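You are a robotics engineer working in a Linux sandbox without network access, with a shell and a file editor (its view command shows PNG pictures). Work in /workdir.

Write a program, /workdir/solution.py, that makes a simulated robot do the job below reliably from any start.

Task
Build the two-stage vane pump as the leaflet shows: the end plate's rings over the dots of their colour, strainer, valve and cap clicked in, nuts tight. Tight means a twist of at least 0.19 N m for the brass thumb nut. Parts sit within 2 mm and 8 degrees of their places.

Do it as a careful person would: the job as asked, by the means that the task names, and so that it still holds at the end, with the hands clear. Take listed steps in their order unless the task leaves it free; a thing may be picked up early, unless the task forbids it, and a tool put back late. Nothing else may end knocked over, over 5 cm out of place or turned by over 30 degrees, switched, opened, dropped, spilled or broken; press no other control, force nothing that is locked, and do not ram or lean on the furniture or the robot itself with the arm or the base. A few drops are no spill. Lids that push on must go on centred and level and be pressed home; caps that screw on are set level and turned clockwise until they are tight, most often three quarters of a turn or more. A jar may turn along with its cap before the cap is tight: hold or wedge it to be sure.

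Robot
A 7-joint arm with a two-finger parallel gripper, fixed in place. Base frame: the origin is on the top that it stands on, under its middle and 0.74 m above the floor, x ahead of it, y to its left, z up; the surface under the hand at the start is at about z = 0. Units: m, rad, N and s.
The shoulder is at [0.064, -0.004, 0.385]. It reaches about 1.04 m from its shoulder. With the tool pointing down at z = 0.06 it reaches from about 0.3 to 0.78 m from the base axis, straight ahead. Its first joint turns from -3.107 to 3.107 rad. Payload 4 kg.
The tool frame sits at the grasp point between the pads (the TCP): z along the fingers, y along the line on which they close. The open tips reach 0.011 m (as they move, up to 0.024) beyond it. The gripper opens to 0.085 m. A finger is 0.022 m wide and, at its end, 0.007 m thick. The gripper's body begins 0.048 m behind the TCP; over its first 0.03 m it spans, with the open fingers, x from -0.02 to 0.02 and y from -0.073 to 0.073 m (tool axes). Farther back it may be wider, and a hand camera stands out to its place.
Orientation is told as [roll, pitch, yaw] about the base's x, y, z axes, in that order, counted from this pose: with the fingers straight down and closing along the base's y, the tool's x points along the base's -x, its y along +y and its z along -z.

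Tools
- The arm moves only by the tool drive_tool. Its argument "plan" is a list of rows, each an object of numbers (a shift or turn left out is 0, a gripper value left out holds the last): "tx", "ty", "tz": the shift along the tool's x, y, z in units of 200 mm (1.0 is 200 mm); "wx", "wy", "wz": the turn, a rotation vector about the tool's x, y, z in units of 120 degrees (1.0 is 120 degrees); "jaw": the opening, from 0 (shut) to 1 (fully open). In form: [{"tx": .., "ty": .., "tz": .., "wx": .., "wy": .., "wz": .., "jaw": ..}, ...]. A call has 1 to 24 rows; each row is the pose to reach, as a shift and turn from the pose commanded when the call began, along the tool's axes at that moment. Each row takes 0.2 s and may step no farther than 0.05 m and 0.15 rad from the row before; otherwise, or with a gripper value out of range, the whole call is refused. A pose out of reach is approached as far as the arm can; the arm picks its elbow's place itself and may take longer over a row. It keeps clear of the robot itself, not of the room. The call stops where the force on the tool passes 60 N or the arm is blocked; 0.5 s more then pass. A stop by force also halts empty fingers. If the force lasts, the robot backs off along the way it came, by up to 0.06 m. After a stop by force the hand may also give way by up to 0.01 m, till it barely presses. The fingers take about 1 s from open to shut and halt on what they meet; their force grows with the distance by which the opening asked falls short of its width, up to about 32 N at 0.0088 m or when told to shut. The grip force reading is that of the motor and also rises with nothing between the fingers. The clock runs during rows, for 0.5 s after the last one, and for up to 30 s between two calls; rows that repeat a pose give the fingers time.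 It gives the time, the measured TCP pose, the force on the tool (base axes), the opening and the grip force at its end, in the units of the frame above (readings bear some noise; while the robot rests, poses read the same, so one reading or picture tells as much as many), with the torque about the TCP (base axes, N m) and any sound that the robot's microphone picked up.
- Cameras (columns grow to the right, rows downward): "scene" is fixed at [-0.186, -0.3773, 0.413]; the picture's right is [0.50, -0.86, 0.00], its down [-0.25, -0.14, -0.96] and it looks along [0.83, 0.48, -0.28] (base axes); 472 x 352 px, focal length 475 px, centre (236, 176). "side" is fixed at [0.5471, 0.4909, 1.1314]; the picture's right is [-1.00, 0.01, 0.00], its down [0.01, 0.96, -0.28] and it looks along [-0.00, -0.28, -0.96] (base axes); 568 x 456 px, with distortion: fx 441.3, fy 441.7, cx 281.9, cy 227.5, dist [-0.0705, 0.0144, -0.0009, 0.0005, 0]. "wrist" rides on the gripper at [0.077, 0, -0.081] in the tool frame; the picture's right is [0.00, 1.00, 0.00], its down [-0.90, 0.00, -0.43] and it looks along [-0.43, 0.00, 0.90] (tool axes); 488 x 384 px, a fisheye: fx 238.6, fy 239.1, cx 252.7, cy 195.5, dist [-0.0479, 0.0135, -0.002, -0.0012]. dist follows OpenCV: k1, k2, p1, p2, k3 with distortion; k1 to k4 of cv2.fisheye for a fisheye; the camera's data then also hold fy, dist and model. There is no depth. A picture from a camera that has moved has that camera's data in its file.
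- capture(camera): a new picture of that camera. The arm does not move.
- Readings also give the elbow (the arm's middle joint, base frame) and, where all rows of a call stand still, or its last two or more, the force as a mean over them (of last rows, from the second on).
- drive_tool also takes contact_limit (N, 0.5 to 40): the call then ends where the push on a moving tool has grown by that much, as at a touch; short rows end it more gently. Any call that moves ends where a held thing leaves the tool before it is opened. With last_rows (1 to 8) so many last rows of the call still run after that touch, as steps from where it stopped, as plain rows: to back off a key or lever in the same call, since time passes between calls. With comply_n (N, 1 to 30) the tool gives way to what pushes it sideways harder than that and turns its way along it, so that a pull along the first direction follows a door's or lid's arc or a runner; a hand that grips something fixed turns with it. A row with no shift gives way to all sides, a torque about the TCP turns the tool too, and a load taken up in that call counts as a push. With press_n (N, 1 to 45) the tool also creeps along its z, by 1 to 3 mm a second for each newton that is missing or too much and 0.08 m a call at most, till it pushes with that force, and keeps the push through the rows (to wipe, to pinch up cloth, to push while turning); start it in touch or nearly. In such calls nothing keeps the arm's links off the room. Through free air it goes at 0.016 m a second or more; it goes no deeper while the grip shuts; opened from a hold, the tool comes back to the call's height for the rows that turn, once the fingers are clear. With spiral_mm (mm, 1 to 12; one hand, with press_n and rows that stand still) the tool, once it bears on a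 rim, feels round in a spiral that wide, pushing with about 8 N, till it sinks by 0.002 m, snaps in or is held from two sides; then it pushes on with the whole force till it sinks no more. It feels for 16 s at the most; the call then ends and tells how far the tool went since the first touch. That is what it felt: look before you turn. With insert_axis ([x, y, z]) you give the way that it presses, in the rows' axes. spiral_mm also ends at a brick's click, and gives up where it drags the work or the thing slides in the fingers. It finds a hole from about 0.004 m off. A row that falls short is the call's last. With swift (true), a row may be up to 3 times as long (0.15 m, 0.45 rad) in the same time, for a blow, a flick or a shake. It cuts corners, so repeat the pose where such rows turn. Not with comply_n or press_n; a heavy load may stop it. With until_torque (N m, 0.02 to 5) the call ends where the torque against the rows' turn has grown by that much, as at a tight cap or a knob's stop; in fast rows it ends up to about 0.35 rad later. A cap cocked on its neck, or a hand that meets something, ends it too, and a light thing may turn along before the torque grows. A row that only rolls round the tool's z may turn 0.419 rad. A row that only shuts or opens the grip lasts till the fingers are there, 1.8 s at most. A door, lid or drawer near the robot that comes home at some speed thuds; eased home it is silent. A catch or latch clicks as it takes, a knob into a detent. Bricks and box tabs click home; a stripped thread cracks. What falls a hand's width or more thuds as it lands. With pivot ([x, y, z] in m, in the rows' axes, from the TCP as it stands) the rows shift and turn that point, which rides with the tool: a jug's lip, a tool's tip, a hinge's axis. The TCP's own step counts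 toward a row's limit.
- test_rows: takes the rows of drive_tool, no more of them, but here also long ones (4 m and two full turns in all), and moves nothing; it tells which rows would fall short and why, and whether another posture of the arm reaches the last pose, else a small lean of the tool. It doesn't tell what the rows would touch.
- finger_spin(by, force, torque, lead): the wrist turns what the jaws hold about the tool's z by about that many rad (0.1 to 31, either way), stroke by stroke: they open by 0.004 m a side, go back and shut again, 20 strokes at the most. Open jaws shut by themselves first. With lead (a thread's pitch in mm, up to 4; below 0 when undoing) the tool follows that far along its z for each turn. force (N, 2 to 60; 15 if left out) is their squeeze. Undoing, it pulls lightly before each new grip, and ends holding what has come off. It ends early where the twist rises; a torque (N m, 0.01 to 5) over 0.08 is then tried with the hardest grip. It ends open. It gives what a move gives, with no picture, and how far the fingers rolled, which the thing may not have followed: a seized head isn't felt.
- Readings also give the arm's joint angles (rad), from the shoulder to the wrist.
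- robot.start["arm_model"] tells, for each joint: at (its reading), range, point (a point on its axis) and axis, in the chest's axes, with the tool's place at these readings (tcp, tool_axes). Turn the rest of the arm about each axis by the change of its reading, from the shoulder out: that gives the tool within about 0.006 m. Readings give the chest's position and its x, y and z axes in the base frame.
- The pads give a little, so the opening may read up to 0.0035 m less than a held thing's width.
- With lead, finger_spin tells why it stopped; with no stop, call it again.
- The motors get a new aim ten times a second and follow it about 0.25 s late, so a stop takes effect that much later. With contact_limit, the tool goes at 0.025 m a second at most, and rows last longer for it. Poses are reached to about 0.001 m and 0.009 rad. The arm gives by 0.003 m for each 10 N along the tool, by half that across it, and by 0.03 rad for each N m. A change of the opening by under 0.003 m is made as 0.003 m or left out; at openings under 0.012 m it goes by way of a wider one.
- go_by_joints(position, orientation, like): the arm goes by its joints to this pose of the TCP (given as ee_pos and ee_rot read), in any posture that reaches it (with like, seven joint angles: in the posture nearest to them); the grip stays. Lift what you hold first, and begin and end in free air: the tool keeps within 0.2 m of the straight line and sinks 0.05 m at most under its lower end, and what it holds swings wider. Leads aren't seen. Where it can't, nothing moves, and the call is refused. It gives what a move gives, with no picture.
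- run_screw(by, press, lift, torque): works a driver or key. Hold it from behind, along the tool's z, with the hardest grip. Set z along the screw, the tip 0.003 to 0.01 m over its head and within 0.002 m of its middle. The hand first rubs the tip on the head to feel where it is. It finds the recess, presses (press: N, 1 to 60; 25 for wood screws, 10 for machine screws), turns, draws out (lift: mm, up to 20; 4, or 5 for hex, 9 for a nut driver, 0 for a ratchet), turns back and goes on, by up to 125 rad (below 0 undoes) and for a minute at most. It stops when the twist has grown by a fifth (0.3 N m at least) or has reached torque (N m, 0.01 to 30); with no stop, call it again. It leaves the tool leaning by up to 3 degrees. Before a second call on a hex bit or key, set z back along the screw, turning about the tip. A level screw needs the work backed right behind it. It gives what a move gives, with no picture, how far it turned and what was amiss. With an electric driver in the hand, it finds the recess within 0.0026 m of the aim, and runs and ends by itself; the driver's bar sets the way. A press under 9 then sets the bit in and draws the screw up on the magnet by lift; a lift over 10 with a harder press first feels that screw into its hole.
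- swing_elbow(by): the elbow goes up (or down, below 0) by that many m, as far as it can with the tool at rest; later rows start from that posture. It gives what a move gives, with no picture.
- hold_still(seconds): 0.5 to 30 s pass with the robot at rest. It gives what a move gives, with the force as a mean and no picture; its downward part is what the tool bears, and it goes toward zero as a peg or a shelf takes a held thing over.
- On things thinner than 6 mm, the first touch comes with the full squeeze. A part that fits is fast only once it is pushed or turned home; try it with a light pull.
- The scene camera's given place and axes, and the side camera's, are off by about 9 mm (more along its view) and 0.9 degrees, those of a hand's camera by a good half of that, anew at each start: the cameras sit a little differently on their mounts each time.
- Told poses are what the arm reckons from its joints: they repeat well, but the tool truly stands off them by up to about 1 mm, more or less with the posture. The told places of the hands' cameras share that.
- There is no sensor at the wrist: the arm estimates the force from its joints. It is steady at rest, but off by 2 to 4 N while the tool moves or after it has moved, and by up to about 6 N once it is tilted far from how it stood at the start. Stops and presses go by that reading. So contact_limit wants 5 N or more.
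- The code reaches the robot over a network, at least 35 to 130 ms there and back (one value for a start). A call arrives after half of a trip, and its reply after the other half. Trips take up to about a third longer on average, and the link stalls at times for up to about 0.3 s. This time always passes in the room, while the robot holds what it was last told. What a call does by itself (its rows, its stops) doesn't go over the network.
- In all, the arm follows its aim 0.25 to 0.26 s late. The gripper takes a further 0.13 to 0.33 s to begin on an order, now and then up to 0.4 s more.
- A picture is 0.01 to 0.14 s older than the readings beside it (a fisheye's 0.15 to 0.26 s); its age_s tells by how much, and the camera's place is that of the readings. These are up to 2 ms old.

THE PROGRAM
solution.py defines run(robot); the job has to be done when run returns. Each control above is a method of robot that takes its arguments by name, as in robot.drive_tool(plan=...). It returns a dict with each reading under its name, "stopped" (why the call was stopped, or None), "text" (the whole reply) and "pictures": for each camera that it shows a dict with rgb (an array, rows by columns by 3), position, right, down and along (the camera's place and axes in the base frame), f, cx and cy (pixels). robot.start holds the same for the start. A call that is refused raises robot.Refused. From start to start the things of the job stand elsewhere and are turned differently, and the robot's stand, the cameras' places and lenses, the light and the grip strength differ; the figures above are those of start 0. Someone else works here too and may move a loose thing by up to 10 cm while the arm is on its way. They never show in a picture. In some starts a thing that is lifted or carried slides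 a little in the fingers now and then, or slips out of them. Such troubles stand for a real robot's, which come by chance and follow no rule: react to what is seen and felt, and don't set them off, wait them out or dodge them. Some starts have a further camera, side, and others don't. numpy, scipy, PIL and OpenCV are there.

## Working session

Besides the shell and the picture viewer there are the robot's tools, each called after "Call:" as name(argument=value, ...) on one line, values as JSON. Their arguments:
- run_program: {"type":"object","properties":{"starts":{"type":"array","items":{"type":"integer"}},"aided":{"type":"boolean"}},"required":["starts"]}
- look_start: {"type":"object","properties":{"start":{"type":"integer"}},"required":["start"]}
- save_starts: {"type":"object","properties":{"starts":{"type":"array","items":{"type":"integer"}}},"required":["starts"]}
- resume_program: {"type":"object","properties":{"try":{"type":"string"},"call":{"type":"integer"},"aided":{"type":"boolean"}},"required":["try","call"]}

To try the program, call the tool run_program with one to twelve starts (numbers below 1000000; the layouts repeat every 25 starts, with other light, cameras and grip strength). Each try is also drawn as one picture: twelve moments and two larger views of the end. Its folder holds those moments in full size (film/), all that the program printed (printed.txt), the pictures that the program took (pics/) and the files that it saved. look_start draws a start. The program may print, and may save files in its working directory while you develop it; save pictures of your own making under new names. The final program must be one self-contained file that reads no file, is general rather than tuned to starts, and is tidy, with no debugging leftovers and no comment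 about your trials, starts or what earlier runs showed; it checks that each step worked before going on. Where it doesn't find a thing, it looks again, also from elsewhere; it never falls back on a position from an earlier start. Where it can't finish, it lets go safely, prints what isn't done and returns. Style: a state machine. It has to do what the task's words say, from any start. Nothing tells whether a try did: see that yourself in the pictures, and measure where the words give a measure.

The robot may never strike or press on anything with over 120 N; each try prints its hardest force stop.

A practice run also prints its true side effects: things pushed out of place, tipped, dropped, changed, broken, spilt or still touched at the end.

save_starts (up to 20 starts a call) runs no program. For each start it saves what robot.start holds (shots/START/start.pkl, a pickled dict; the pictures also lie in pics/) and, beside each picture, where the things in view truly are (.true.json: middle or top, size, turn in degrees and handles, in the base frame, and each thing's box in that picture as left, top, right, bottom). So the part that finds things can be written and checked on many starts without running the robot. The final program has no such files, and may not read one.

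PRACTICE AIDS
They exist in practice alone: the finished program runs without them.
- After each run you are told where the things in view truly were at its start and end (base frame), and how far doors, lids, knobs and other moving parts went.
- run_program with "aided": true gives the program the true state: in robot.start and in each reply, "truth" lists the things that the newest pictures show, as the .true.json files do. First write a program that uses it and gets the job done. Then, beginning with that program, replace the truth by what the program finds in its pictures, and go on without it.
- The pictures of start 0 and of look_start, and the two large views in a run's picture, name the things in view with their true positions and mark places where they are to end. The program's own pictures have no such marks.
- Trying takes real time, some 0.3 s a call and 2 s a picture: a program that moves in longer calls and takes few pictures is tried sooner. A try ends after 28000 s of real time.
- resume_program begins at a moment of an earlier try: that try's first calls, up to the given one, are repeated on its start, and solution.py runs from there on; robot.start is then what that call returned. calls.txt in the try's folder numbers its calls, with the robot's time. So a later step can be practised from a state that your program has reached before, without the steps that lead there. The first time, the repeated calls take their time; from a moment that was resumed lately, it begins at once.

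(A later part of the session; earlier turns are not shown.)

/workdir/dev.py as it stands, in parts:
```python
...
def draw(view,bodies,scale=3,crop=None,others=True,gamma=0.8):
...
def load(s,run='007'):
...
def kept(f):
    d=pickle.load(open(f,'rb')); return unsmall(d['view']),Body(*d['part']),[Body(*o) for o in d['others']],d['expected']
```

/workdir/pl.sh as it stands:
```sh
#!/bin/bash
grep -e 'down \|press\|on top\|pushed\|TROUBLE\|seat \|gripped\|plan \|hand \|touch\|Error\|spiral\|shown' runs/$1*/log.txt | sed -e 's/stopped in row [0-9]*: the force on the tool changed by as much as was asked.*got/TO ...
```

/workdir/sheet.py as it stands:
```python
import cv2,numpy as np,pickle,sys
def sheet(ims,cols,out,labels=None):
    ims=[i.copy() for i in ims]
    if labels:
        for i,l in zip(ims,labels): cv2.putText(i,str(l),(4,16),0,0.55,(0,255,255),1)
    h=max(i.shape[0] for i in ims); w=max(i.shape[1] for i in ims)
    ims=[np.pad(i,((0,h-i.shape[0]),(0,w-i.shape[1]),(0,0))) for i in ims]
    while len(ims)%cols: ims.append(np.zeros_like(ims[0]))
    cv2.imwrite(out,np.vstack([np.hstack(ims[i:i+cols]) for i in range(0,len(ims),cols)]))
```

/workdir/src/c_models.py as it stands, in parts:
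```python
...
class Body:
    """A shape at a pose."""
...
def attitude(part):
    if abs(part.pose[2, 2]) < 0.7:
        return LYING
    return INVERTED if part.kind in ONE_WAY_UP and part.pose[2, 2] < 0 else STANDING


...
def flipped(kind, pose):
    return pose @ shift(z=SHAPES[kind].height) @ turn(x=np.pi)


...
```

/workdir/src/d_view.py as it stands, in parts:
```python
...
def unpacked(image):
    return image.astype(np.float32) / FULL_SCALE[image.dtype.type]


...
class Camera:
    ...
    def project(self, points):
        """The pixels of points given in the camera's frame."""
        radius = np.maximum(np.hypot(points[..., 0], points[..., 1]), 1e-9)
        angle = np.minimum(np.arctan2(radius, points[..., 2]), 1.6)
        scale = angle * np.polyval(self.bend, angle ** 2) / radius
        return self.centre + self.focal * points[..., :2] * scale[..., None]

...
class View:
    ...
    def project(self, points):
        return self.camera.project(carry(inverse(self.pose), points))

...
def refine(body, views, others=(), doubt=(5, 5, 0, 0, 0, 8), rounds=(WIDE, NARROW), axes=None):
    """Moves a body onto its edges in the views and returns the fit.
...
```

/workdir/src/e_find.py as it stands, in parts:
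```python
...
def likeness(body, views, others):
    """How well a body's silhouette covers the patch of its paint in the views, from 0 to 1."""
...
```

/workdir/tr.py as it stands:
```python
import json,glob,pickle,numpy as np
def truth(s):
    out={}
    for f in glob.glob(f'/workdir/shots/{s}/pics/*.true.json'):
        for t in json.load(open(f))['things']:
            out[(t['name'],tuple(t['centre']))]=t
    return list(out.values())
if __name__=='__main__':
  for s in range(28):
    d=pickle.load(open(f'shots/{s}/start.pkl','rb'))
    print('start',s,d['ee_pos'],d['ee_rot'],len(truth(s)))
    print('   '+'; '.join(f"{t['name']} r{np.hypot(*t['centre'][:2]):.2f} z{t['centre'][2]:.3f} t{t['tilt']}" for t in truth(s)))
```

Call:
run_program(starts=[58,50,64,65,66,67,68,69,70,72])

```text
start 58: the program ran to its end; ended at 1645 s after 710 calls; force stops 0; side effects: none; picture: runs/044_start58/film.png
truly, at the start (base frame, m): tall stator middle [0.718, 0.224, 0.015], turned -178.0 degrees; tall rotor middle [0.452, 0.213, 0.015], turned 51.0 degrees; tall vane middle [0.542, 0.455, 0.023], turned -137.0 degrees; tall vane middle [0.52, 0.434, 0.023], turned -137.0 degrees; middle plate middle [0.455, 0.029, 0.016], turned -141.0 degrees; short stator middle [0.793, 0.349, 0.009], turned 70.0 degrees; short rotor middle [0.906, 0.269, 0.009], turned -115.0 degrees; short vane middle [0.681, 0.459, 0.009], turned 31.0 degrees; end plate middle [0.512, -0.042, 0.017], turned -141.0 degrees; steel spacer middle [0.355, -0.018, 0.008], turned -22.0 degrees; steel spacer middle [0.274, -0.042, 0.008], turned 167.0 degrees; inlet strainer middle [0.532, -0.158, 0.009], turned 47.0 degrees; exhaust valve middle [0.506, 0.293, 0.009], turned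 -121.0 degrees; shaft cap middle [0.602, 0.07, 0.009], turned 33.0 degrees; brass thumb nut middle [0.345, 0.168, 0.007], turned -97.0 degrees; brass thumb nut middle [0.382, -0.168, 0.007], turned -113.0 degrees
truly, at the end (base frame, m): tall stator middle [0.559, 0.205, 0.053], turned -135.0 degrees; tall rotor middle [0.557, 0.207, 0.053], turned 45.0 degrees; middle plate middle [0.558, 0.205, 0.072], turned -135.0 degrees; short stator middle [0.558, 0.205, 0.085], turned 45.0 degrees; short rotor middle [0.557, 0.207, 0.085], turned -131.0 degrees; end plate middle [0.559, 0.205, 0.099], turned -135.0 degrees; steel spacer middle [0.591, 0.238, 0.112], turned 22.0 degrees; steel spacer middle [0.526, 0.173, 0.112], turned -148.0 degrees; inlet strainer middle [0.577, 0.224, 0.107], turned 34.0 degrees; exhaust valve middle [0.54, 0.187, 0.107], turned -140.0 degrees; shaft cap middle [0.559, 0.205, 0.108], turned 78.0 degrees; brass thumb nut middle [0.591, 0.237, 0.127], turned -10.0 degrees; brass thumb nut middle [0.526, 0.172, 0.127], turned 168.0 degrees; valve holder middle [0.382, 0.127, 0.006], turned -135.0 degrees; plate rest middle [0.483, -0.006, 0.006], turned -141.0 degrees; yellow vial middle [0.284, -0.168, 0.037], turned -135.0 degrees
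bring: the arm was stopped on its way

start 50: the program ran to its end; ended at 1484 s after 614 calls; force stops 0; side effects: none; picture: runs/044_start50/film.png
truly, at the start (base frame, m): tall stator middle [0.772, 0.382, 0.015], turned 166.0 degrees; tall rotor middle [0.649, 0.14, 0.015], turned -121.0 degrees; middle plate middle [0.381, 0.013, 0.016], turned -124.0 degrees; short stator middle [0.909, 0.308, 0.009], turned 86.0 degrees; short rotor middle [0.617, 0.498, 0.009], turned 35.0 degrees; short vane middle [0.562, 0.16, 0.017], turned -49.0 degrees; short vane middle [0.463, 0.371, 0.009], turned -9.0 degrees; end plate middle [0.456, -0.038, 0.017], turned -124.0 degrees; steel spacer middle [0.476, -0.25, 0.008], turned -95.0 degrees; steel spacer middle [0.645, 0.045, 0.008], turned 15.0 degrees; inlet strainer middle [0.388, -0.135, 0.009], turned 44.0 degrees; exhaust valve middle [0.438, 0.219, 0.009], turned -119.0 degrees; shaft cap middle [0.61, 0.078, 0.009], turned -180.0 degrees; brass thumb nut middle [0.347, 0.188, 0.007], turned 131.0 degrees; brass thumb nut middle [0.263, 0.135, 0.007], turned 18.0 degrees; valve holder middle [0.346, 0.092, 0.006], turned -135.0 degrees
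truly, at the end (base frame, m): tall stator middle [0.523, 0.17, 0.053], turned -135.0 degrees; tall rotor middle [0.521, 0.172, 0.053], turned -136.0 degrees; middle plate middle [0.523, 0.17, 0.072], turned -135.0 degrees; short stator middle [0.523, 0.17, 0.085], turned 45.0 degrees; short rotor middle [0.522, 0.172, 0.085], turned 45.0 degrees; end plate middle [0.523, 0.17, 0.099], turned -135.0 degrees; steel spacer middle [0.491, 0.138, 0.112], turned -19.0 degrees; steel spacer middle [0.556, 0.203, 0.112], turned 59.0 degrees; inlet strainer middle [0.542, 0.189, 0.107], turned -146.0 degrees; exhaust valve middle [0.505, 0.152, 0.107], turned -101.0 degrees; shaft cap middle [0.523, 0.17, 0.108], turned -149.0 degrees; brass thumb nut middle [0.556, 0.202, 0.127], turned 107.0 degrees; brass thumb nut middle [0.491, 0.137, 0.127], turned -1.0 degrees; valve holder middle [0.346, 0.092, 0.006], turned -135.0 degrees; plate rest middle [0.419, -0.012, 0.006], turned -124.0 degrees; vane holder middle [0.614, 0.346, 0.007], turned -114.0 degrees

start 64: the program ran to its end; ended at 3471 s after 959 calls; force stops 0; side effects: none; picture: runs/044_start64/film.png
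truly, at the start (base frame, m): tall stator middle [0.696, 0.283, 0.015], turned -36.0 degrees; tall rotor middle [0.343, 0.262, 0.015], turned 124.0 degrees; tall vane middle [0.552, 0.353, 0.023], turned -117.0 degrees; tall vane middle [0.538, 0.326, 0.023], turned -117.0 degrees; middle plate middle [0.425, 0.023, 0.016], turned -156.0 degrees; short stator middle [0.507, 0.468, 0.009], turned 19.0 degrees; short rotor middle [0.801, 0.434, 0.009], turned 115.0 degrees; short vane middle [0.635, 0.224, 0.009], turned 145.0 degrees; short vane middle [0.631, 0.126, 0.009], turned 60.0 degrees; end plate middle [0.461, -0.059, 0.017], turned -156.0 degrees; steel spacer middle [0.339, 0.157, 0.008], turned 12.0 degrees; steel spacer middle [0.3, 0.311, 0.008], turned 75.0 degrees; inlet strainer middle [0.352, -0.11, 0.009], turned -93.0 degrees; exhaust valve middle [0.618, 0.06, 0.009], turned -93.0 degrees; shaft cap middle [0.435, 0.175, 0.013], turned 42.0 degrees; brass thumb nut middle [0.698, 0.162, 0.007], turned -152.0 degrees
truly, at the end (base frame, m): tall stator middle [0.523, 0.169, 0.053], turned 45.0 degrees; tall rotor middle [0.522, 0.172, 0.053], turned 45.0 degrees; tall vane middle [0.512, 0.161, 0.053], turned -135.0 degrees; tall vane middle [0.532, 0.182, 0.053], turned -135.0 degrees; middle plate middle [0.523, 0.169, 0.072], turned -135.0 degrees; short stator middle [0.523, 0.169, 0.085], turned 45.0 degrees; short rotor middle [0.522, 0.171, 0.085], turned -135.0 degrees; short vane middle [0.532, 0.182, 0.085], turned 43.0 degrees; end plate middle [0.524, 0.17, 0.099], turned -135.0 degrees; steel spacer middle [0.556, 0.202, 0.112], turned -169.0 degrees; steel spacer middle [0.491, 0.137, 0.112], turned 78.0 degrees; inlet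 strainer middle [0.542, 0.188, 0.107], turned -134.0 degrees; exhaust valve middle [0.505, 0.151, 0.107], turned -119.0 degrees; shaft cap middle [0.524, 0.17, 0.108], turned -109.0 degrees; brass thumb nut middle [0.555, 0.203, 0.127], turned 10.0 degrees; brass thumb nut middle [0.335, -0.049, 0.007], turned -39.0 degrees
insert: the tall stator doesn't go in
grasp: the nut didn't come up
bring: the arm was stopped on its way
bring: the arm was stopped on its way
screw: the fingers have lost the nut
screw: the nut doesn't get tight
screw: the nut doesn't get tight
screw: the nut doesn't get tight
Not done: nut, nut

start 65: the program ran to its end; ended at 1423 s after 562 calls; force stops 0; side effects: none; picture: runs/044_start65/film.png
truly, at the start (base frame, m): tall stator middle [0.521, 0.473, 0.015], turned 54.0 degrees; tall rotor middle [0.337, 0.265, 0.015], turned 156.0 degrees; middle plate middle [0.377, 0.009, 0.016], turned -136.0 degrees; short stator middle [0.673, 0.542, 0.009], turned -153.0 degrees; short rotor middle [0.774, 0.492, 0.009], turned -139.0 degrees; short vane middle [0.52, 0.054, 0.009], turned -166.0 degrees; end plate middle [0.439, -0.056, 0.017], turned -136.0 degrees; steel spacer middle [0.222, 0.157, 0.008], turned 53.0 degrees; steel spacer middle [0.211, 0.114, 0.008], turned 133.0 degrees; inlet strainer middle [0.425, 0.336, 0.009], turned 104.0 degrees; exhaust valve middle [0.65, 0.237, 0.009], turned -88.0 degrees; shaft cap middle [0.561, 0.121, 0.009], turned 83.0 degrees; brass thumb nut middle [0.339, -0.135, 0.007], turned -34.0 degrees; brass thumb nut middle [0.241, 0.255, 0.007], turned 145.0 degrees; valve holder middle [0.311, 0.127, 0.006], turned -135.0 degrees
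truly, at the end (base frame, m): tall stator middle [0.488, 0.206, 0.053], turned 45.0 degrees; tall rotor middle [0.486, 0.207, 0.053], turned -135.0 degrees; middle plate middle [0.488, 0.206, 0.072], turned -135.0 degrees; short stator middle [0.488, 0.206, 0.085], turned -135.0 degrees; short rotor middle [0.486, 0.207, 0.085], turned -135.0 degrees; end plate middle [0.488, 0.206, 0.099], turned -135.0 degrees; steel spacer middle [0.456, 0.173, 0.112], turned 148.0 degrees; inlet strainer middle [0.506, 0.224, 0.107], turned 31.0 degrees; exhaust valve middle [0.47, 0.187, 0.107], turned -124.0 degrees; shaft cap middle [0.488, 0.206, 0.108], turned 113.0 degrees; brass thumb nut middle [0.455, 0.173, 0.127], turned 3.0 degrees; brass thumb nut middle [0.52, 0.238, 0.127], turned 93.0 degrees; valve holder middle [0.311, 0.127, 0.006], turned -135.0 degrees; plate rest middle [0.408, -0.023, 0.006], turned -136.0 degrees; pump leaflet middle [0.727, 0.065, 0.133], turned -132.0 degrees

start 66: the program ran to its end; ended at 1407 s after 579 calls; force stops 0; side effects: none; picture: runs/044_start66/film.png
truly, at the start (base frame, m): tall stator middle [0.661, 0.154, 0.015], turned 41.0 degrees; tall rotor middle [0.413, 0.246, 0.015], turned -91.0 degrees; tall vane middle [0.667, 0.411, 0.023], turned -140.0 degrees; tall vane middle [0.644, 0.392, 0.023], turned -140.0 degrees; middle plate middle [0.399, 0.021, 0.016], turned -129.0 degrees; short stator middle [0.902, 0.177, 0.009], turned -45.0 degrees; short rotor middle [0.729, 0.379, 0.009], turned 113.0 degrees; short vane middle [0.67, 0.342, 0.009], turned -116.0 degrees; short vane middle [0.675, 0.087, 0.009], turned 146.0 degrees; end plate middle [0.469, -0.036, 0.017],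 turned -129.0 degrees; steel spacer middle [0.305, -0.063, 0.008], turned -120.0 degrees; steel spacer middle [0.463, 0.1, 0.008], turned 75.0 degrees; inlet strainer middle [0.483, 0.227, 0.009], turned 105.0 degrees; exhaust valve middle [0.595, 0.009, 0.009], turned -10.0 degrees; shaft cap middle [0.545, 0.271, 0.011], turned -131.0 degrees; brass thumb nut middle [0.274, 0.199, 0.007], turned -120.0 degrees
truly, at the end (base frame, m): tall stator middle [0.524, 0.169, 0.053], turned 45.0 degrees; tall rotor middle [0.522, 0.171, 0.053], turned -135.0 degrees; tall vane middle [0.512, 0.161, 0.053], turned 46.0 degrees; tall vane middle [0.532, 0.182, 0.053], turned -133.0 degrees; middle plate middle [0.524, 0.17, 0.072], turned -135.0 degrees; short stator middle [0.524, 0.17, 0.085], turned 45.0 degrees; short rotor middle [0.522, 0.171, 0.085], turned 45.0 degrees; short vane middle [0.511, 0.16, 0.085], turned -134.0 degrees; short vane middle [0.532, 0.182, 0.085], turned -135.0 degrees; end plate middle [0.524, 0.17, 0.099], turned -135.0 degrees; steel spacer middle [0.491, 0.137, 0.112], turned -61.0 degrees; steel spacer middle [0.556, 0.202, 0.112], turned -147.0 degrees; inlet strainer middle [0.542, 0.188, 0.107], turned -157.0 degrees; exhaust valve middle [0.505, 0.151, 0.107], turned 48.0 degrees; shaft cap middle [0.524, 0.17, 0.108], turned -36.0 degrees; brass thumb nut middle [0.556, 0.202, 0.127], turned -161.0 degrees

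start 67: the program ran to its end; ended at 1527 s after 618 calls; force stops 0; side effects: none; picture: runs/044_start67/film.png
truly, at the start (base frame, m): tall stator middle [0.46, 0.396, 0.015], turned -170.0 degrees; tall rotor middle [0.456, 0.192, 0.015], turned 51.0 degrees; middle plate middle [0.397, 0.001, 0.016], turned -103.0 degrees; short stator middle [0.759, 0.351, 0.009], turned -65.0 degrees; short rotor middle [0.605, 0.484, 0.009], turned 26.0 degrees; end plate middle [0.485, -0.019, 0.017], turned -103.0 degrees; steel spacer middle [0.57, 0.082, 0.008], turned 16.0 degrees; steel spacer middle [0.183, 0.128, 0.008], turned 139.0 degrees; inlet strainer middle [0.663, 0.115, 0.009], turned 78.0 degrees; exhaust valve middle [0.375, 0.221, 0.009], turned 10.0 degrees; shaft cap middle [0.619, 0.057, 0.009], turned 140.0 degrees; brass thumb nut middle [0.473, -0.178, 0.007], turned -23.0 degrees; brass thumb nut middle [0.356, -0.117, 0.007], turned -86.0 degrees; vane holder middle [0.612, 0.322, 0.007], turned -130.0 degrees; valve holder middle [0.346, 0.092, 0.006], turned -135.0 degrees
truly, at the end (base frame, m): tall stator middle [0.523, 0.17, 0.053], turned -135.0 degrees; tall rotor middle [0.521, 0.172, 0.053], turned 45.0 degrees; middle plate middle [0.523, 0.17, 0.072], turned -135.0 degrees; short stator middle [0.523, 0.17, 0.085], turned -135.0 degrees; short rotor middle [0.522, 0.172, 0.085], turned 45.0 degrees; end plate middle [0.523, 0.17, 0.099], turned -135.0 degrees; steel spacer middle [0.556, 0.203, 0.112], turned 48.0 degrees; steel spacer middle [0.49, 0.138, 0.112], turned 139.0 degrees; inlet strainer middle [0.541, 0.189, 0.107], turned -90.0 degrees; exhaust valve middle [0.505, 0.152, 0.107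], turned -115.0 degrees; shaft cap middle [0.523, 0.17, 0.108], turned -175.0 degrees; brass thumb nut middle [0.491, 0.137, 0.127], turned 14.0 degrees; brass thumb nut middle [0.556, 0.202, 0.127], turned -67.0 degrees; valve holder middle [0.346, 0.092, 0.006], turned -135.0 degrees; plate rest middle [0.441, -0.009, 0.006], turned -103.0 degrees; vane holder middle [0.612, 0.322, 0.007], turned -130.0 degrees

start 68: the program ran to its end; ended at 1543 s after 628 calls; force stops 0; side effects: none; picture: runs/044_start68/film.png
truly, at the start (base frame, m): tall stator middle [0.588, 0.464, 0.015], turned -46.0 degrees; tall rotor middle [0.893, 0.154, 0.015], turned 22.0 degrees; middle plate middle [0.35, -0.012, 0.016], turned -127.0 degrees; short stator middle [0.738, 0.277, 0.009], turned -123.0 degrees; short rotor middle [0.711, 0.445, 0.009], turned 158.0 degrees; short vane middle [0.373, 0.158, 0.009], turned 166.0 degrees; end plate middle [0.423, -0.066, 0.017], turned -127.0 degrees; steel spacer middle [0.243, 0.085, 0.008], turned -167.0 degrees; steel spacer middle [0.249, -0.084, 0.008], turned 82.0 degrees; inlet strainer middle [0.559, 0.034, 0.009], turned -135.0 degrees; exhaust valve middle [0.393, -0.185, 0.009], turned 79.0 degrees; shaft cap middle [0.381, 0.225, 0.009], turned -113.0 degrees; brass thumb nut middle [0.461, -0.141, 0.007], turned -7.0 degrees; brass thumb nut middle [0.501, 0.066, 0.007], turned -94.0 degrees; vane holder middle [0.443, 0.329, 0.007], turned -130.0 degrees
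truly, at the end (base frame, m): tall stator middle [0.488, 0.134, 0.053], turned 45.0 degrees; tall rotor middle [0.486, 0.137, 0.053], turned 45.0 degrees; middle plate middle [0.488, 0.135, 0.072], turned -135.0 degrees; short stator middle [0.488, 0.135, 0.085], turned -135.0 degrees; short rotor middle [0.486, 0.137, 0.085], turned -135.0 degrees; end plate middle [0.488, 0.135, 0.099], turned -135.0 degrees; steel spacer middle [0.52, 0.167, 0.112], turned -152.0 degrees; steel spacer middle [0.456, 0.102, 0.112], turned 157.0 degrees; inlet strainer middle [0.506, 0.153, 0.107], turned -121.0 degrees; exhaust valve middle [0.469, 0.116, 0.107], turned -131.0 degrees; shaft cap middle [0.488, 0.135, 0.108], turned -98.0 degrees; brass thumb nut middle [0.455, 0.102, 0.127], turned 17.0 degrees; brass thumb nut middle [0.52, 0.167, 0.127], turned -48.0 degrees; valve holder middle [0.311, 0.057, 0.006], turned -135.0 degrees; plate rest middle [0.387, -0.039, 0.006], turned -127.0 degrees; vane holder middle [0.443, 0.329, 0.007], turned -129.0 degrees
approach: there is no free way

start 69: the program ran to its end; ended at 1578 s after 665 calls; force stops 0; side effects: none; picture: runs/044_start69/film.png
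truly, at the start (base frame, m): tall stator middle [0.56, 0.058, 0.015], turned 77.0 degrees; tall rotor middle [0.559, 0.372, 0.015], turned 84.0 degrees; tall vane middle [0.482, 0.303, 0.023], turned -141.0 degrees; tall vane middle [0.458, 0.284, 0.023], turned -141.0 degrees; middle plate middle [0.297, -0.085, 0.016], turned -135.0 degrees; short stator middle [0.715, 0.18, 0.009], turned 136.0 degrees; short rotor middle [0.385, 0.153, 0.009], turned -49.0 degrees; short vane middle [0.483, -0.052, 0.009], turned -51.0 degrees; short vane middle [0.435, 0.356, 0.009], turned -140.0 degrees; end plate middle [0.361, -0.149, 0.017], turned -135.0 degrees; steel spacer middle [0.4, -0.215, 0.008], turned -180.0 degrees; steel spacer middle [0.237, -0.295, 0.008], turned 17.0 degrees; inlet strainer middle [0.456, -0.017, 0.009], turned 174.0 degrees; exhaust valve middle [0.417, -0.063, 0.009], turned -121.0 degrees; shaft cap middle [0.502, -0.09, 0.009], turned 2.0 degrees; brass thumb nut middle [0.293, -0.22, 0.007], turned 144.0 degrees
truly, at the end (base frame, m): tall stator middle [0.417, 0.064, 0.053], turned 45.0 degrees; tall rotor middle [0.416, 0.066, 0.053], turned 45.0 degrees; middle plate middle [0.417, 0.063, 0.072], turned 45.0 degrees; short stator middle [0.417, 0.064, 0.085], turned -135.0 degrees; short rotor middle [0.415, 0.065, 0.085], turned -135.0 degrees; end plate middle [0.417, 0.064, 0.099], turned -135.0 degrees; steel spacer middle [0.45, 0.096, 0.112], turned -76.0 degrees; steel spacer middle [0.385, 0.031, 0.112], turned 123.0 degrees; inlet strainer middle [0.436, 0.082, 0.107], turned -105.0 degrees; exhaust valve middle [0.399, 0.045, 0.107], turned -98.0 degrees; shaft cap middle [0.417, 0.064, 0.108], turned 61.0 degrees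; brass thumb nut middle [0.45, 0.096, 0.127], turned -168.0 degrees; brass thumb nut middle [0.385, 0.031, 0.127], turned -65.0 degrees; valve holder middle [0.24, -0.014, 0.006], turned -135.0 degrees; plate rest middle [0.329, -0.117, 0.006], turned -135.0 degrees; vane holder middle [0.447, 0.275, 0.007], turned -141.0 degrees
grasp: the fingers haven't got the tall rotor
grasp: the nut didn't come up

start 70: the program ran to its end; ended at 1515 s after 618 calls; force stops 0; side effects: none; picture: runs/044_start70/film.png
truly, at the start (base frame, m): tall stator middle [0.812, 0.322, 0.015], turned -106.0 degrees; tall rotor middle [0.663, 0.12, 0.015], turned 141.0 degrees; middle plate middle [0.369, 0.062, 0.016], turned -140.0 degrees; short stator middle [0.657, 0.312, 0.009], turned 126.0 degrees; short rotor middle [0.718, 0.455, 0.009], turned -176.0 degrees; end plate middle [0.427, -0.007, 0.017], turned -140.0 degrees; steel spacer middle [0.213, 0.153, 0.008], turned -35.0 degrees; steel spacer middle [0.212, 0.211, 0.008], turned -7.0 degrees; inlet strainer middle [0.421, 0.314, 0.009], turned -71.0 degrees; exhaust valve middle [0.303, -0.099, 0.009], turned 64.0 degrees; shaft cap middle [0.488, 0.304, 0.013], turned -136.0 degrees; brass thumb nut middle [0.496, -0.15, 0.007], turned 47.0 degrees; brass thumb nut middle [0.323, -0.148, 0.007], turned -69.0 degrees; vane holder middle [0.556, 0.421, 0.007], turned -149.0 degrees; valve holder middle [0.311, 0.127, 0.006], turned -135.0 degrees
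truly, at the end (base frame, m): tall stator middle [0.488, 0.205, 0.053], turned -135.0 degrees; tall rotor middle [0.487, 0.207, 0.053], turned -135.0 degrees; middle plate middle [0.488, 0.205, 0.072], turned -135.0 degrees; short stator middle [0.488, 0.205, 0.085], turned -135.0 degrees; short rotor middle [0.487, 0.207, 0.085], turned -135.0 degrees; end plate middle [0.488, 0.205, 0.099], turned -135.0 degrees; steel spacer middle [0.456, 0.173, 0.112], turned -35.0 degrees; steel spacer middle [0.521, 0.238, 0.112], turned -23.0 degrees; inlet strainer middle [0.507, 0.224, 0.107], turned -120.0 degrees; exhaust valve middle [0.47, 0.187, 0.107], turned -112.0 degrees; shaft cap middle [0.488, 0.205, 0.108], turned -175.0 degrees; brass thumb nut middle [0.52, 0.238, 0.127], turned 6.0 degrees; brass thumb nut middle [0.455, 0.173, 0.127], turned -50.0 degrees; valve holder middle [0.311, 0.127, 0.006], turned -135.0 degrees; plate rest middle [0.398, 0.028, 0.006], turned -140.0 degrees; pump leaflet middle [0.719, -0.021, 0.133], turned -135.0 degrees
drag: the tall stator isn't where it was

start 72: the program ran to its end; ended at 1365 s after 577 calls; force stops 0; side effects: none; picture: runs/044_start72/film.png
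truly, at the start (base frame, m): tall stator middle [0.616, 0.174, 0.015], turned -74.0 degrees; tall rotor middle [0.334, 0.386, 0.015], turned 172.0 degrees; middle plate middle [0.32, -0.062, 0.016], turned -144.0 degrees; short stator middle [0.871, 0.178, 0.009], turned 158.0 degrees; short rotor middle [0.764, 0.272, 0.009], turned -7.0 degrees; end plate middle [0.373, -0.134, 0.017], turned -144.0 degrees; steel spacer middle [0.392, 0.006, 0.008], turned 70.0 degrees; steel spacer middle [0.264, -0.228, 0.008], turned -101.0 degrees; inlet strainer middle [0.513, -0.067, 0.009], turned -108.0 degrees; exhaust valve middle [0.545, 0.073, 0.009], turned 162.0 degrees; shaft cap middle [0.342, 0.212, 0.009], turned -55.0 degrees; brass thumb nut middle [0.22, 0.235, 0.007], turned -74.0 degrees; brass thumb nut middle [0.169, -0.134, 0.007], turned -72.0 degrees; vane holder middle [0.503, 0.301, 0.007], turned -120.0 degrees; valve holder middle [0.276, 0.021, 0.006], turned -135.0 degrees; pump leaflet middle [0.583, -0.198, 0.133], turned -138.0 degrees
truly, at the end (base frame, m): tall stator middle [0.453, 0.099, 0.053], turned -135.0 degrees; tall rotor middle [0.451, 0.101, 0.053], turned -135.0 degrees; middle plate middle [0.453, 0.099, 0.072], turned -135.0 degrees; short stator middle [0.453, 0.099, 0.085], turned -135.0 degrees; short rotor middle [0.451, 0.101, 0.085], turned 45.0 degrees; end plate middle [0.453, 0.099, 0.099], turned -135.0 degrees; steel spacer middle [0.42, 0.066, 0.112], turned -11.0 degrees; inlet strainer middle [0.471, 0.117, 0.107], turned -120.0 degrees; exhaust valve middle [0.435, 0.081, 0.107], turned -125.0 degrees; shaft cap middle [0.453, 0.099, 0.108], turned -45.0 degrees; brass thumb nut middle [0.485, 0.131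, 0.127], turned -129.0 degrees; brass thumb nut middle [0.42, 0.066, 0.127], turned 128.0 degrees; valve holder middle [0.276, 0.021, 0.006], turned -135.0 degrees; plate rest middle [0.347, -0.098, 0.006], turned -144.0 degrees; vane holder middle [0.504, 0.301, 0.007], turned -121.0 degrees; pump leaflet middle [0.583, -0.198, 0.133], turned -138.0 degrees
```

```bash
cd /workdir && grep -n "TROUBLE" runs/044_*/log.txt | cut -c1-200; n=$(grep -n "nut didn't come up" runs/044_start64/log.txt | cut -d: -f1); tail -n +$((n-6)) runs/044_start64/log.txt | grep -v "^\(approach\|grasp\|bring\|insert\|check\|set_down\|release\|recover\) \|shown 1" | sed -e 's/stopped in row [0-9]*: the force on the tool changed by as much as was asked.*/TOUCH/g' -e 's/  */ /g' | cut -c1-200 | head -80
```

```text
runs/044_start58/log.txt:328:   [552 938s] TROUBLE the arm was stopped on its way stopped in row 1: the held thing left the tool; the commanded pose is now the measured one
runs/044_start64/log.txt:45:   [111 283s] TROUBLE the tall stator doesn't go in 
runs/044_start64/log.txt:325:   [564 1041s] TROUBLE the nut didn't come up stopped in row 3: the held thing left the tool; the commanded pose is now the measured one
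runs/044_start64/log.txt:348:   [641 1202s] TROUBLE the arm was stopped on its way heard: thud | stopped in row 6: the held thing left the tool; the commanded pose is now the measured one
runs/044_start64/log.txt:360:   [696 1316s] TROUBLE the arm was stopped on its way stopped in row 5: the held thing left the tool; the commanded pose is now the measured one
runs/044_start64/log.txt:393:   [776 1729s] TROUBLE the fingers have lost the nut fingers rolled: 6.283 | strokes: 3 | stopped: the grip shut on nothing
runs/044_start64/log.txt:416:   [836 2306s] TROUBLE the nut doesn't get tight fingers rolled: 12.566 | strokes: 5
runs/044_start64/log.txt:439:   [895 2879s] TROUBLE the nut doesn't get tight fingers rolled: 12.566 | strokes: 5
runs/044_start64/log.txt:462:   [954 3457s] TROUBLE the nut doesn't get tight fingers rolled: 12.566 | strokes: 5
runs/044_start68/log.txt:227:   [393 714s] TROUBLE there is no free way 
runs/044_start69/log.txt:17:   [71 162s] TROUBLE the fingers haven't got the tall rotor 
runs/044_start69/log.txt:308:   [562 983s] TROUBLE the nut didn't come up stopped in row 3: the held thing left the tool; the commanded pose is now the measured one
runs/044_start70/log.txt:32:   [97 180s] TROUBLE the tall stator isn't where it was 
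 [554 1025s] plan nut hold [-0. -0. 25.62] up [ 0. 0. -1.] True 0.043
 [559 1032s] hover nut sup 0.71 n 103 merit 0.67 [ 0.3 -0.7 -0. ] [-0. 0. -0.1] 
 [562 1038s] gripped 24.5/24.6 37.7 [-0.03 -0. 25.18] [1.7 1.2 0. ]
 [564 1041s] TROUBLE the nut didn't come up stopped in row 3: the held thing left the tool; the commanded pose is now the measured one
survey [568 1047s real 1344 cpu 210] nut
 [608 1105s] surveyed 13 missing [] ['nut 0.54 inverted']
choose [608 1105s real 1390 cpu 231] nut
 [608 1105s] plan nut hold [ 0.7 0. 18.39] up [-0.79 -0. 0.62] False 0.043
 [615 1145s] hover nut sup 0.57 n 148 merit 0.50 [ 0.6 -0.5 -0. ] [ 0. -0. 0.3] 
 [618 1151s] gripped 24.8/24.6 37.3 [ 0.34 0. 18.3 ] [ 2.6 -3.2 1.5]
 [625 1166s] hand nut sup 0.60 n 133 [ 0.1 -0.3 2.2] [0. 0.2 0. ] 
 [627 1169s] set down -0.3039054367545407 [1.7 2.7 2.1]
choose [629 1171s real 1421 cpu 243] nut
 [629 1171s] plan nut hold [-10.7 0. 27.35] up [ 0.79 -0. -0.62] False 0.043
 [634 1187s] hover nut sup 0.60 n 103 merit 0.56 [-2.4 1.2 0. ] [-0. 0. -3.] 
 [637 1192s] gripped 24.5/24.6 38.4 [-9.99 0. 27.71] [ 2. -0.1 -0.5]
 [641 1202s] TROUBLE the arm was stopped on its way heard: thud | stopped in row 6: the held thing left the tool; the commanded pose is now the measured one
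survey [645 1208s real 1441 cpu 252] nut
 [686 1265s] surveyed 13 missing [] ['nut 0.59 inverted']
choose [686 1265s real 1489 cpu 274] nut
 [686 1265s] plan nut hold [-2.25 -0. 17.26] up [0.5 0. 0.87] False 0.043
 [690 1303s] hover nut sup 0.58 n 149 merit 0.55 [-0.3 -0. 0. ] [-0. 0. -0.] 
 [693 1308s] gripped 24.5/24.6 37.3 [-2.02 -0. 17.61] [ 0.5 -0.2 2.3]
 [696 1316s] TROUBLE the arm was stopped on its way stopped in row 5: the held thing left the tool; the commanded pose is now the measured one
survey [700 1322s real 1521 cpu 290] nut
 [739 1378s] surveyed 13 missing [] []
choose [739 1378s real 1567 cpu 308] nut
 [739 1378s] plan nut hold [ 2.63 0. 29.1 ] up [-0.07 0. -1. ] False 0.043
 [744 1404s] hover nut sup 0.59 n 103 merit 0.55 [-0.4 0.2 0. ] [ 0. -0. 0.] 
 [747 1410s] gripped 24.8/24.6 38.1 [ 2.42 0. 29.03] [ 0. 0.9 -0.2]
 [752 1416s] hand nut sup 0.49 n 76 [ 0.4 -0.4 0.3] [-0. -1.9 0. ] 
 [754 1419s] set down -2.717199647347721 [ 0.8 0. -0.6]
choose [756 1421s real 1583 cpu 311] nut
 [756 1421s] plan nut hold [ 0. 0. 25.62] up [-0. 0. -1.] True 0.043
 [760 1425s] hover nut sup 0.50 n 103 merit 0.48 [-0.5 0.8 0. ] [ 0. -0. 0.2] 
 [763 1430s] gripped 24.8/24.6 37.7 [-0.11 0. 25.2 ] [0.8 0.3 0.4]
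 [769 1437s] hand nut sup 0.55 n 72 [ 1. -0.4 1.5] [-0. -1.3 -0. ] 
 [770 1438s] settled [-0. -0.1 17.7] [ 0.8 -0.5 -1.1]
 [771 1440s] down [-0.9 -0.3 -1.2] [2.7 3.2 2.1] 
screw [771 1440s real 1593 cpu 312] nut
 [772 1505s] spin 0.9 fingers rolled: 16.406 | strokes: 6
 [773 1566s] spin 2.2 fingers rolled: 12.566 | strokes: 5
 [774 1626s] spin 2.6 fingers rolled: 12.566 | strokes: 5
 [775 1686s] spin 8.1 fingers rolled: 12.566 | strokes: 5
 [776 1729s] spin 11.6 fingers rolled: 6.283 | strokes: 3 | stopped: the grip shut on nothing
 [776 1729s] TROUBLE the fingers have lost the nut fingers rolled: 6.283 | strokes: 3 | stopped: the grip shut on nothing
survey [780 1733s real 2047 cpu 312] nut
 [820 1791s] surveyed 13 missing [] []
choose [820 1791s real 2083 cpu 331] nut
 [820 1791s] plan nut hold [ 0. 0. 25.62] up [-0. 0. -1.] True 0.043
 [824 1814s] shown 0.93 1
 [824 1814s] hover nut sup 0.68 n 96 merit 0.61 [-0.9 0. 0. ] [-0. 0. -0.] 
 [827 1819s] gripped 24.8/24.6 37.6 [-0.17 0. 25.63] [-0.3 -0.1 -0.2]
 [827 1819s] settled [-0.9 0. -3. ] [-0.3 -0.1 -0.2]
 [828 1820s] down [-0.6 0.1 -2. ] [-0.2 0. -0.6] 
screw [828 1820s real 2091 cpu 332] nut
 [829 1884s] spin -2.0 fingers rolled: 16.406 | strokes: 6
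 [830 1945s] spin -1.8 fingers rolled: 12.566 | strokes: 5
 [831 2006s] spin -1.6 fingers rolled: 12.566 | strokes: 5
 [832 2066s] spin -0.6 fingers rolled: 12.566 | strokes: 5
 [833 2126s] spin -0.4 fingers rolled: 12.566 | strokes: 5
 [834 2186s] spin 0.8 fingers rolled: 12.566 | strokes: 5
 [835 2245s] spin 1.1 fingers rolled: 12.566 | strokes: 5
 [836 2306s] spin 1.8 fingers rolled: 12.566 | strokes: 5
 [836 2306s] TROUBLE the nut doesn't get tight fingers rolled: 12.566 | strokes: 5
survey [840 2310s real 2742 cpu 332] nut
 [879 2365s] surveyed 13 missing [] []
choose [879 2365s real 2779 cpu 348] nut
 [879 2365s] plan nut hold [ 0. 0. 25.62] up [-0. 0. -1.] True 0.043
 [883 2385s] shown 0.91 1
 [883 2385s] hover nut sup 0.66 n 96 merit 0.59 [-0.1 0.2 0. ] [ 0. -0. 0.] 
 [886 2390s] gripped 24.8/24.6 37.4 [-0.23 0. 25.79] [0. 1. 0.8]
 [886 2390s] settled [-0.1 0.1 -2.9] [0. 1. 0.8]
 [887 2391s] down [-0.1 0.2 -2.1] [ 0.1 0.8 -0.1] 
screw [887 2391s real 2788 cpu 348] nut
 [888 2456s] spin -2.3 fingers rolled: 16.406 | strokes: 6
 [889 2516s] spin -2.6 fingers rolled: 12.566 | strokes: 5
 [890 2577s] spin -1.3 fingers rolled: 12.566 | strokes: 5
 [891 2637s] spin -0.7 fingers rolled: 12.566 | strokes: 5
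 [892 2698s] spin -0.4 fingers rolled: 12.566 | strokes: 5
```

View /workdir/runs/044_start64/film.png

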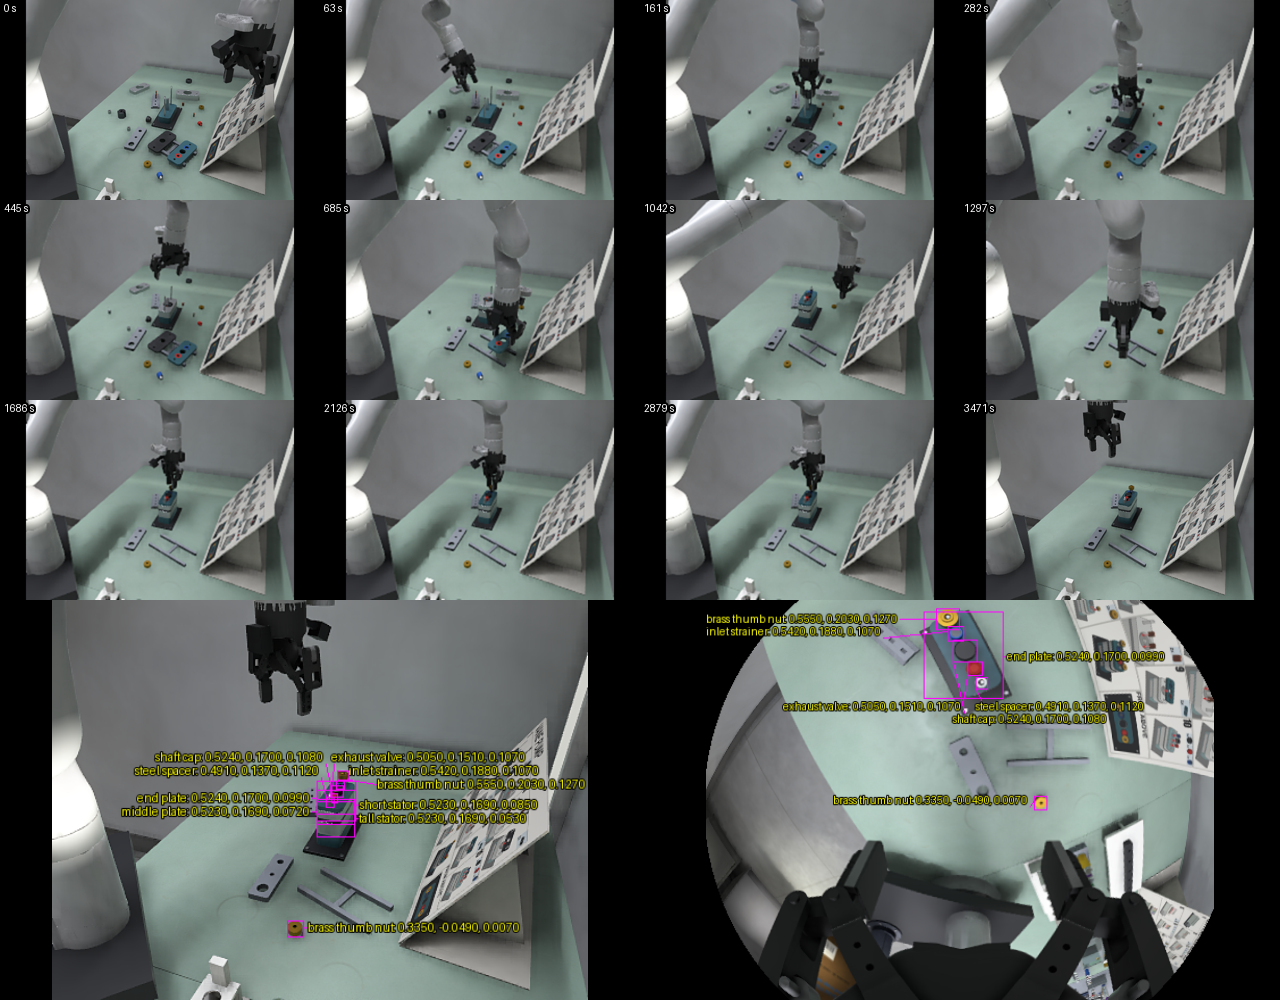

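```bash
cd /workdir && export OMP_NUM_THREADS=1 && cat > t71.py <<'E'
from dev import *
ims=[];labs=[]
for f in sorted(glob.glob('runs/044_start64/k/*nut*')):
    v,p,o,e=kept(f); 
    ims.append(draw(v,[p],scale=4,crop=36) if 0 else None)
    im=cv2.resize((255*unpacked(v.image)[...,::-1]**0.8).astype(np.uint8),None,fx=3,fy=3,interpolation=cv2.INTER_CUBIC)
    c=(v.project(p.middle)*3).astype(int); h=105; im=np.pad(im,((h,h),(h,h),(0,0))); ims[-1]=im[c[1]:c[1]+2*h,c[0]:c[0]+2*h]
    labs.append(f.split('/')[-1][:9]+' '+attitude(p)[:3])
    out=[]
    for pose in (p.pose,flipped('nut',p.pose)):
        b=Body('nut',pose); fit=refine(b,[v],o,(4,4,0,0,0,8)); out.append('%s sup %.2f like %.2f'%(attitude(b)[:3],fit.support,likeness(b,[v],o)))
    print(labs[-1],out)
sheet(ims,6,'v/kv.png',labs)
E
python3 t71.py
```

```text
0559_hove sta ['sta sup 0.71 like 0.94', 'inv sup 0.52 like 0.92']
0615_hove inv ['inv sup 0.57 like 0.88', 'sta sup 0.55 like 0.89']
0625_hand lyi ['lyi sup 0.66 like 0.94', 'lyi sup 0.64 like 0.95']
0634_hove lyi ['lyi sup 0.61 like 0.93', 'lyi sup 0.38 like 0.92']
0690_hove inv ['inv sup 0.59 like 0.95', 'sta sup 0.40 like 0.93']
0744_hove sta ['sta sup 0.59 like 0.93', 'inv sup 0.67 like 0.93']
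0752_hand sta ['sta sup 0.50 like 0.94', 'inv sup 0.60 like 0.95']
0760_hove sta ['sta sup 0.50 like 0.96', 'inv sup 0.66 like 0.95']
0769_hand sta ['sta sup 0.54 like 0.95', 'inv sup 0.57 like 0.95']
0824_hove sta ['sta sup 0.68 like 0.90', 'inv sup 0.71 like 0.90']
0883_hove sta ['sta sup 0.65 like 0.89', 'inv sup 0.63 like 0.90']
0942_hove sta ['sta sup 0.66 like 0.88', 'inv sup 0.59 like 0.86']
```

View /workdir/v/kv.png

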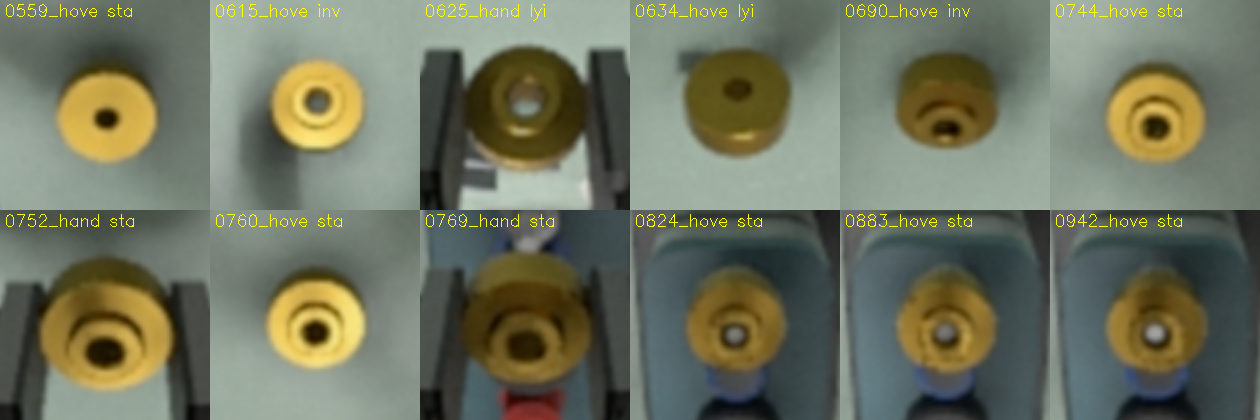

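```bash
cd /workdir && export OMP_NUM_THREADS=1 && ls runs | cut -d_ -f1 | sort -u | tr '\n' ' '; cat > t72.py <<'E'
from dev import *
rows=[]
for kind in ('nut','cap','valve','strainer'):
  for f in sorted(glob.glob(f'runs/0[34][0-9]_*/k/*hover_{kind}.pkl')):
    if int(f[5:8])<33: continue
    try: v,p,o,e=kept(f)
    except Exception as ex: continue
    if '044_start64' in f and int(f.split('/')[-1][:4])>=744: p.pose=flipped(kind,p.pose)
    out=[]
    for pose in (p.pose,flipped(kind,p.pose)):
        b=Body(kind,pose); fit=refine(b,[v],o,(4,4,0,0,0,8)); out+= [fit.support,fit.count,likeness(b,[v],o)]
    rows.append((f,kind,attitude(p),*out))
pickle.dump(rows,open('flip.pkl','wb')); print(len(rows))
E
time python3 t72.py
```

```text
003 004 005 006 007 008 009 010 011 012 013 014 015 016 017 018 019 020 021 022 023 024 025 026 027 028 029 031 032 033 034 035 036 037 038 039 040 041 042 043 044 561
real	1m51.522s
user	1m44.207s
sys	0m6.118s
```

```bash
cd /workdir && cat > t73.py <<'E'
import pickle,numpy as np
np.set_printoptions(precision=2,suppress=True,linewidth=200)
R=pickle.load(open('flip.pkl','rb'))
for kind in ('nut','cap','valve','strainer'):
  for att in ('standing','lying','inverted'):
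    r=[x for x in R if x[1]==kind and x[2]==att and x[3]*x[5]>0.15]
    if not r: continue
    A=np.array([x[3:] for x in r]); print(kind,att,len(r))
    for t in (0,0.2,0.3,0.4,None):
        if t is None: m=A[:,0]*A[:,2]-A[:,3]*A[:,5]
        else: m=((A[:,0]-t)*A[:,1]*A[:,2]-(A[:,3]-t)*A[:,4]*A[:,5])/A[:,[1,4]].max(1)
        print('   ',t,np.sort(m)[:6],'med %.2f'%np.median(m))
E
python3 t73.py
```

```text
nut standing 154
    0 [-0.15 -0.14 -0.13 -0.12 -0.11 -0.11] med -0.04
    0.2 [-0.09 -0.08 -0.08 -0.07 -0.05 -0.05] med 0.01
    0.3 [-0.06 -0.06 -0.05 -0.04 -0.03 -0.03] med 0.04
    0.4 [-0.03 -0.03 -0.03 -0.01 -0.    0.  ] med 0.07
    None [0.02 0.04 0.04 0.06 0.07 0.07] med 0.15
nut lying 6
    0 [-0.01  0.02  0.03  0.04  0.04  0.1 ] med 0.04
    0.2 [0.05 0.08 0.09 0.1  0.1  0.14] med 0.09
    0.3 [0.08 0.1  0.12 0.12 0.13 0.16] med 0.12
    0.4 [0.11 0.13 0.15 0.15 0.16 0.18] med 0.15
    None [0.16 0.21 0.21 0.22 0.23 0.23] med 0.21
nut inverted 15
    0 [0.13 0.16 0.17 0.21 0.22 0.24] med 0.24
    0.2 [0.07 0.11 0.11 0.15 0.16 0.18] med 0.19
    0.3 [0.04 0.08 0.08 0.12 0.13 0.15] med 0.16
    0.4 [0.01 0.05 0.06 0.09 0.11 0.12] med 0.13
    None [-0.07 -0.02  0.02  0.02  0.06  0.07] med 0.10
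cap standing 61
    0 [-0.02  0.03  0.06  0.06  0.06  0.08] med 0.16
    0.2 [-0.01  0.05  0.08  0.08  0.08  0.09] med 0.18
    0.3 [-0.    0.05  0.09  0.09  0.09  0.1 ] med 0.19
    0.4 [0.01 0.06 0.1  0.1  0.1  0.1 ] med 0.20
    None [-0.01  0.07  0.1   0.11  0.12  0.12] med 0.23
cap lying 9
    0 [0.   0.05 0.07 0.07 0.07 0.08] med 0.07
    0.2 [0.02 0.05 0.07 0.07 0.07 0.07] med 0.07
    0.3 [0.03 0.05 0.07 0.07 0.07 0.07] med 0.07
    0.4 [0.04 0.06 0.06 0.07 0.07 0.07] med 0.07
    None [0.05 0.06 0.06 0.07 0.07 0.07] med 0.07
valve standing 61
    0 [0.02 0.03 0.03 0.03 0.04 0.04] med 0.13
    0.2 [0.03 0.04 0.04 0.05 0.05 0.05] med 0.14
    0.3 [0.04 0.05 0.05 0.05 0.06 0.06] med 0.15
    0.4 [0.04 0.05 0.05 0.06 0.06 0.07] med 0.15
    None [0.09 0.09 0.1  0.11 0.11 0.11] med 0.21
valve lying 89
    0 [0.02 0.03 0.04 0.04 0.05 0.05] med 0.18
    0.2 [0.03 0.05 0.06 0.06 0.06 0.06] med 0.17
    0.3 [0.04 0.06 0.06 0.07 0.07 0.07] med 0.16
    0.4 [0.05 0.07 0.07 0.07 0.08 0.08] med 0.16
    None [0.06 0.08 0.08 0.09 0.09 0.09] med 0.18
strainer standing 59
    0 [0.11 0.11 0.12 0.12 0.12 0.13] med 0.15
    0.2 [0.1  0.11 0.11 0.11 0.11 0.11] med 0.14
    0.3 [0.09 0.1  0.1  0.11 0.11 0.11] med 0.14
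    0.4 [0.07 0.09 0.1  0.1  0.1  0.1 ] med 0.13
    None [0.11 0.11 0.12 0.12 0.12 0.12] med 0.15
strainer lying 91
    0 [0.02 0.04 0.05 0.07 0.07 0.08] med 0.21
    0.2 [0.02 0.04 0.05 0.06 0.06 0.07] med 0.20
    0.3 [0.02 0.05 0.05 0.05 0.06 0.06] med 0.20
    0.4 [0.03 0.05 0.05 0.05 0.06 0.06] med 0.19
    None [0.04 0.06 0.07 0.07 0.07 0.07] med 0.22
strainer inverted 1
    0 [0.22] med 0.22
    0.2 [0.22] med 0.22
    0.3 [0.22] med 0.22
    0.4 [0.21] med 0.21
    None [0.23] med 0.23
```

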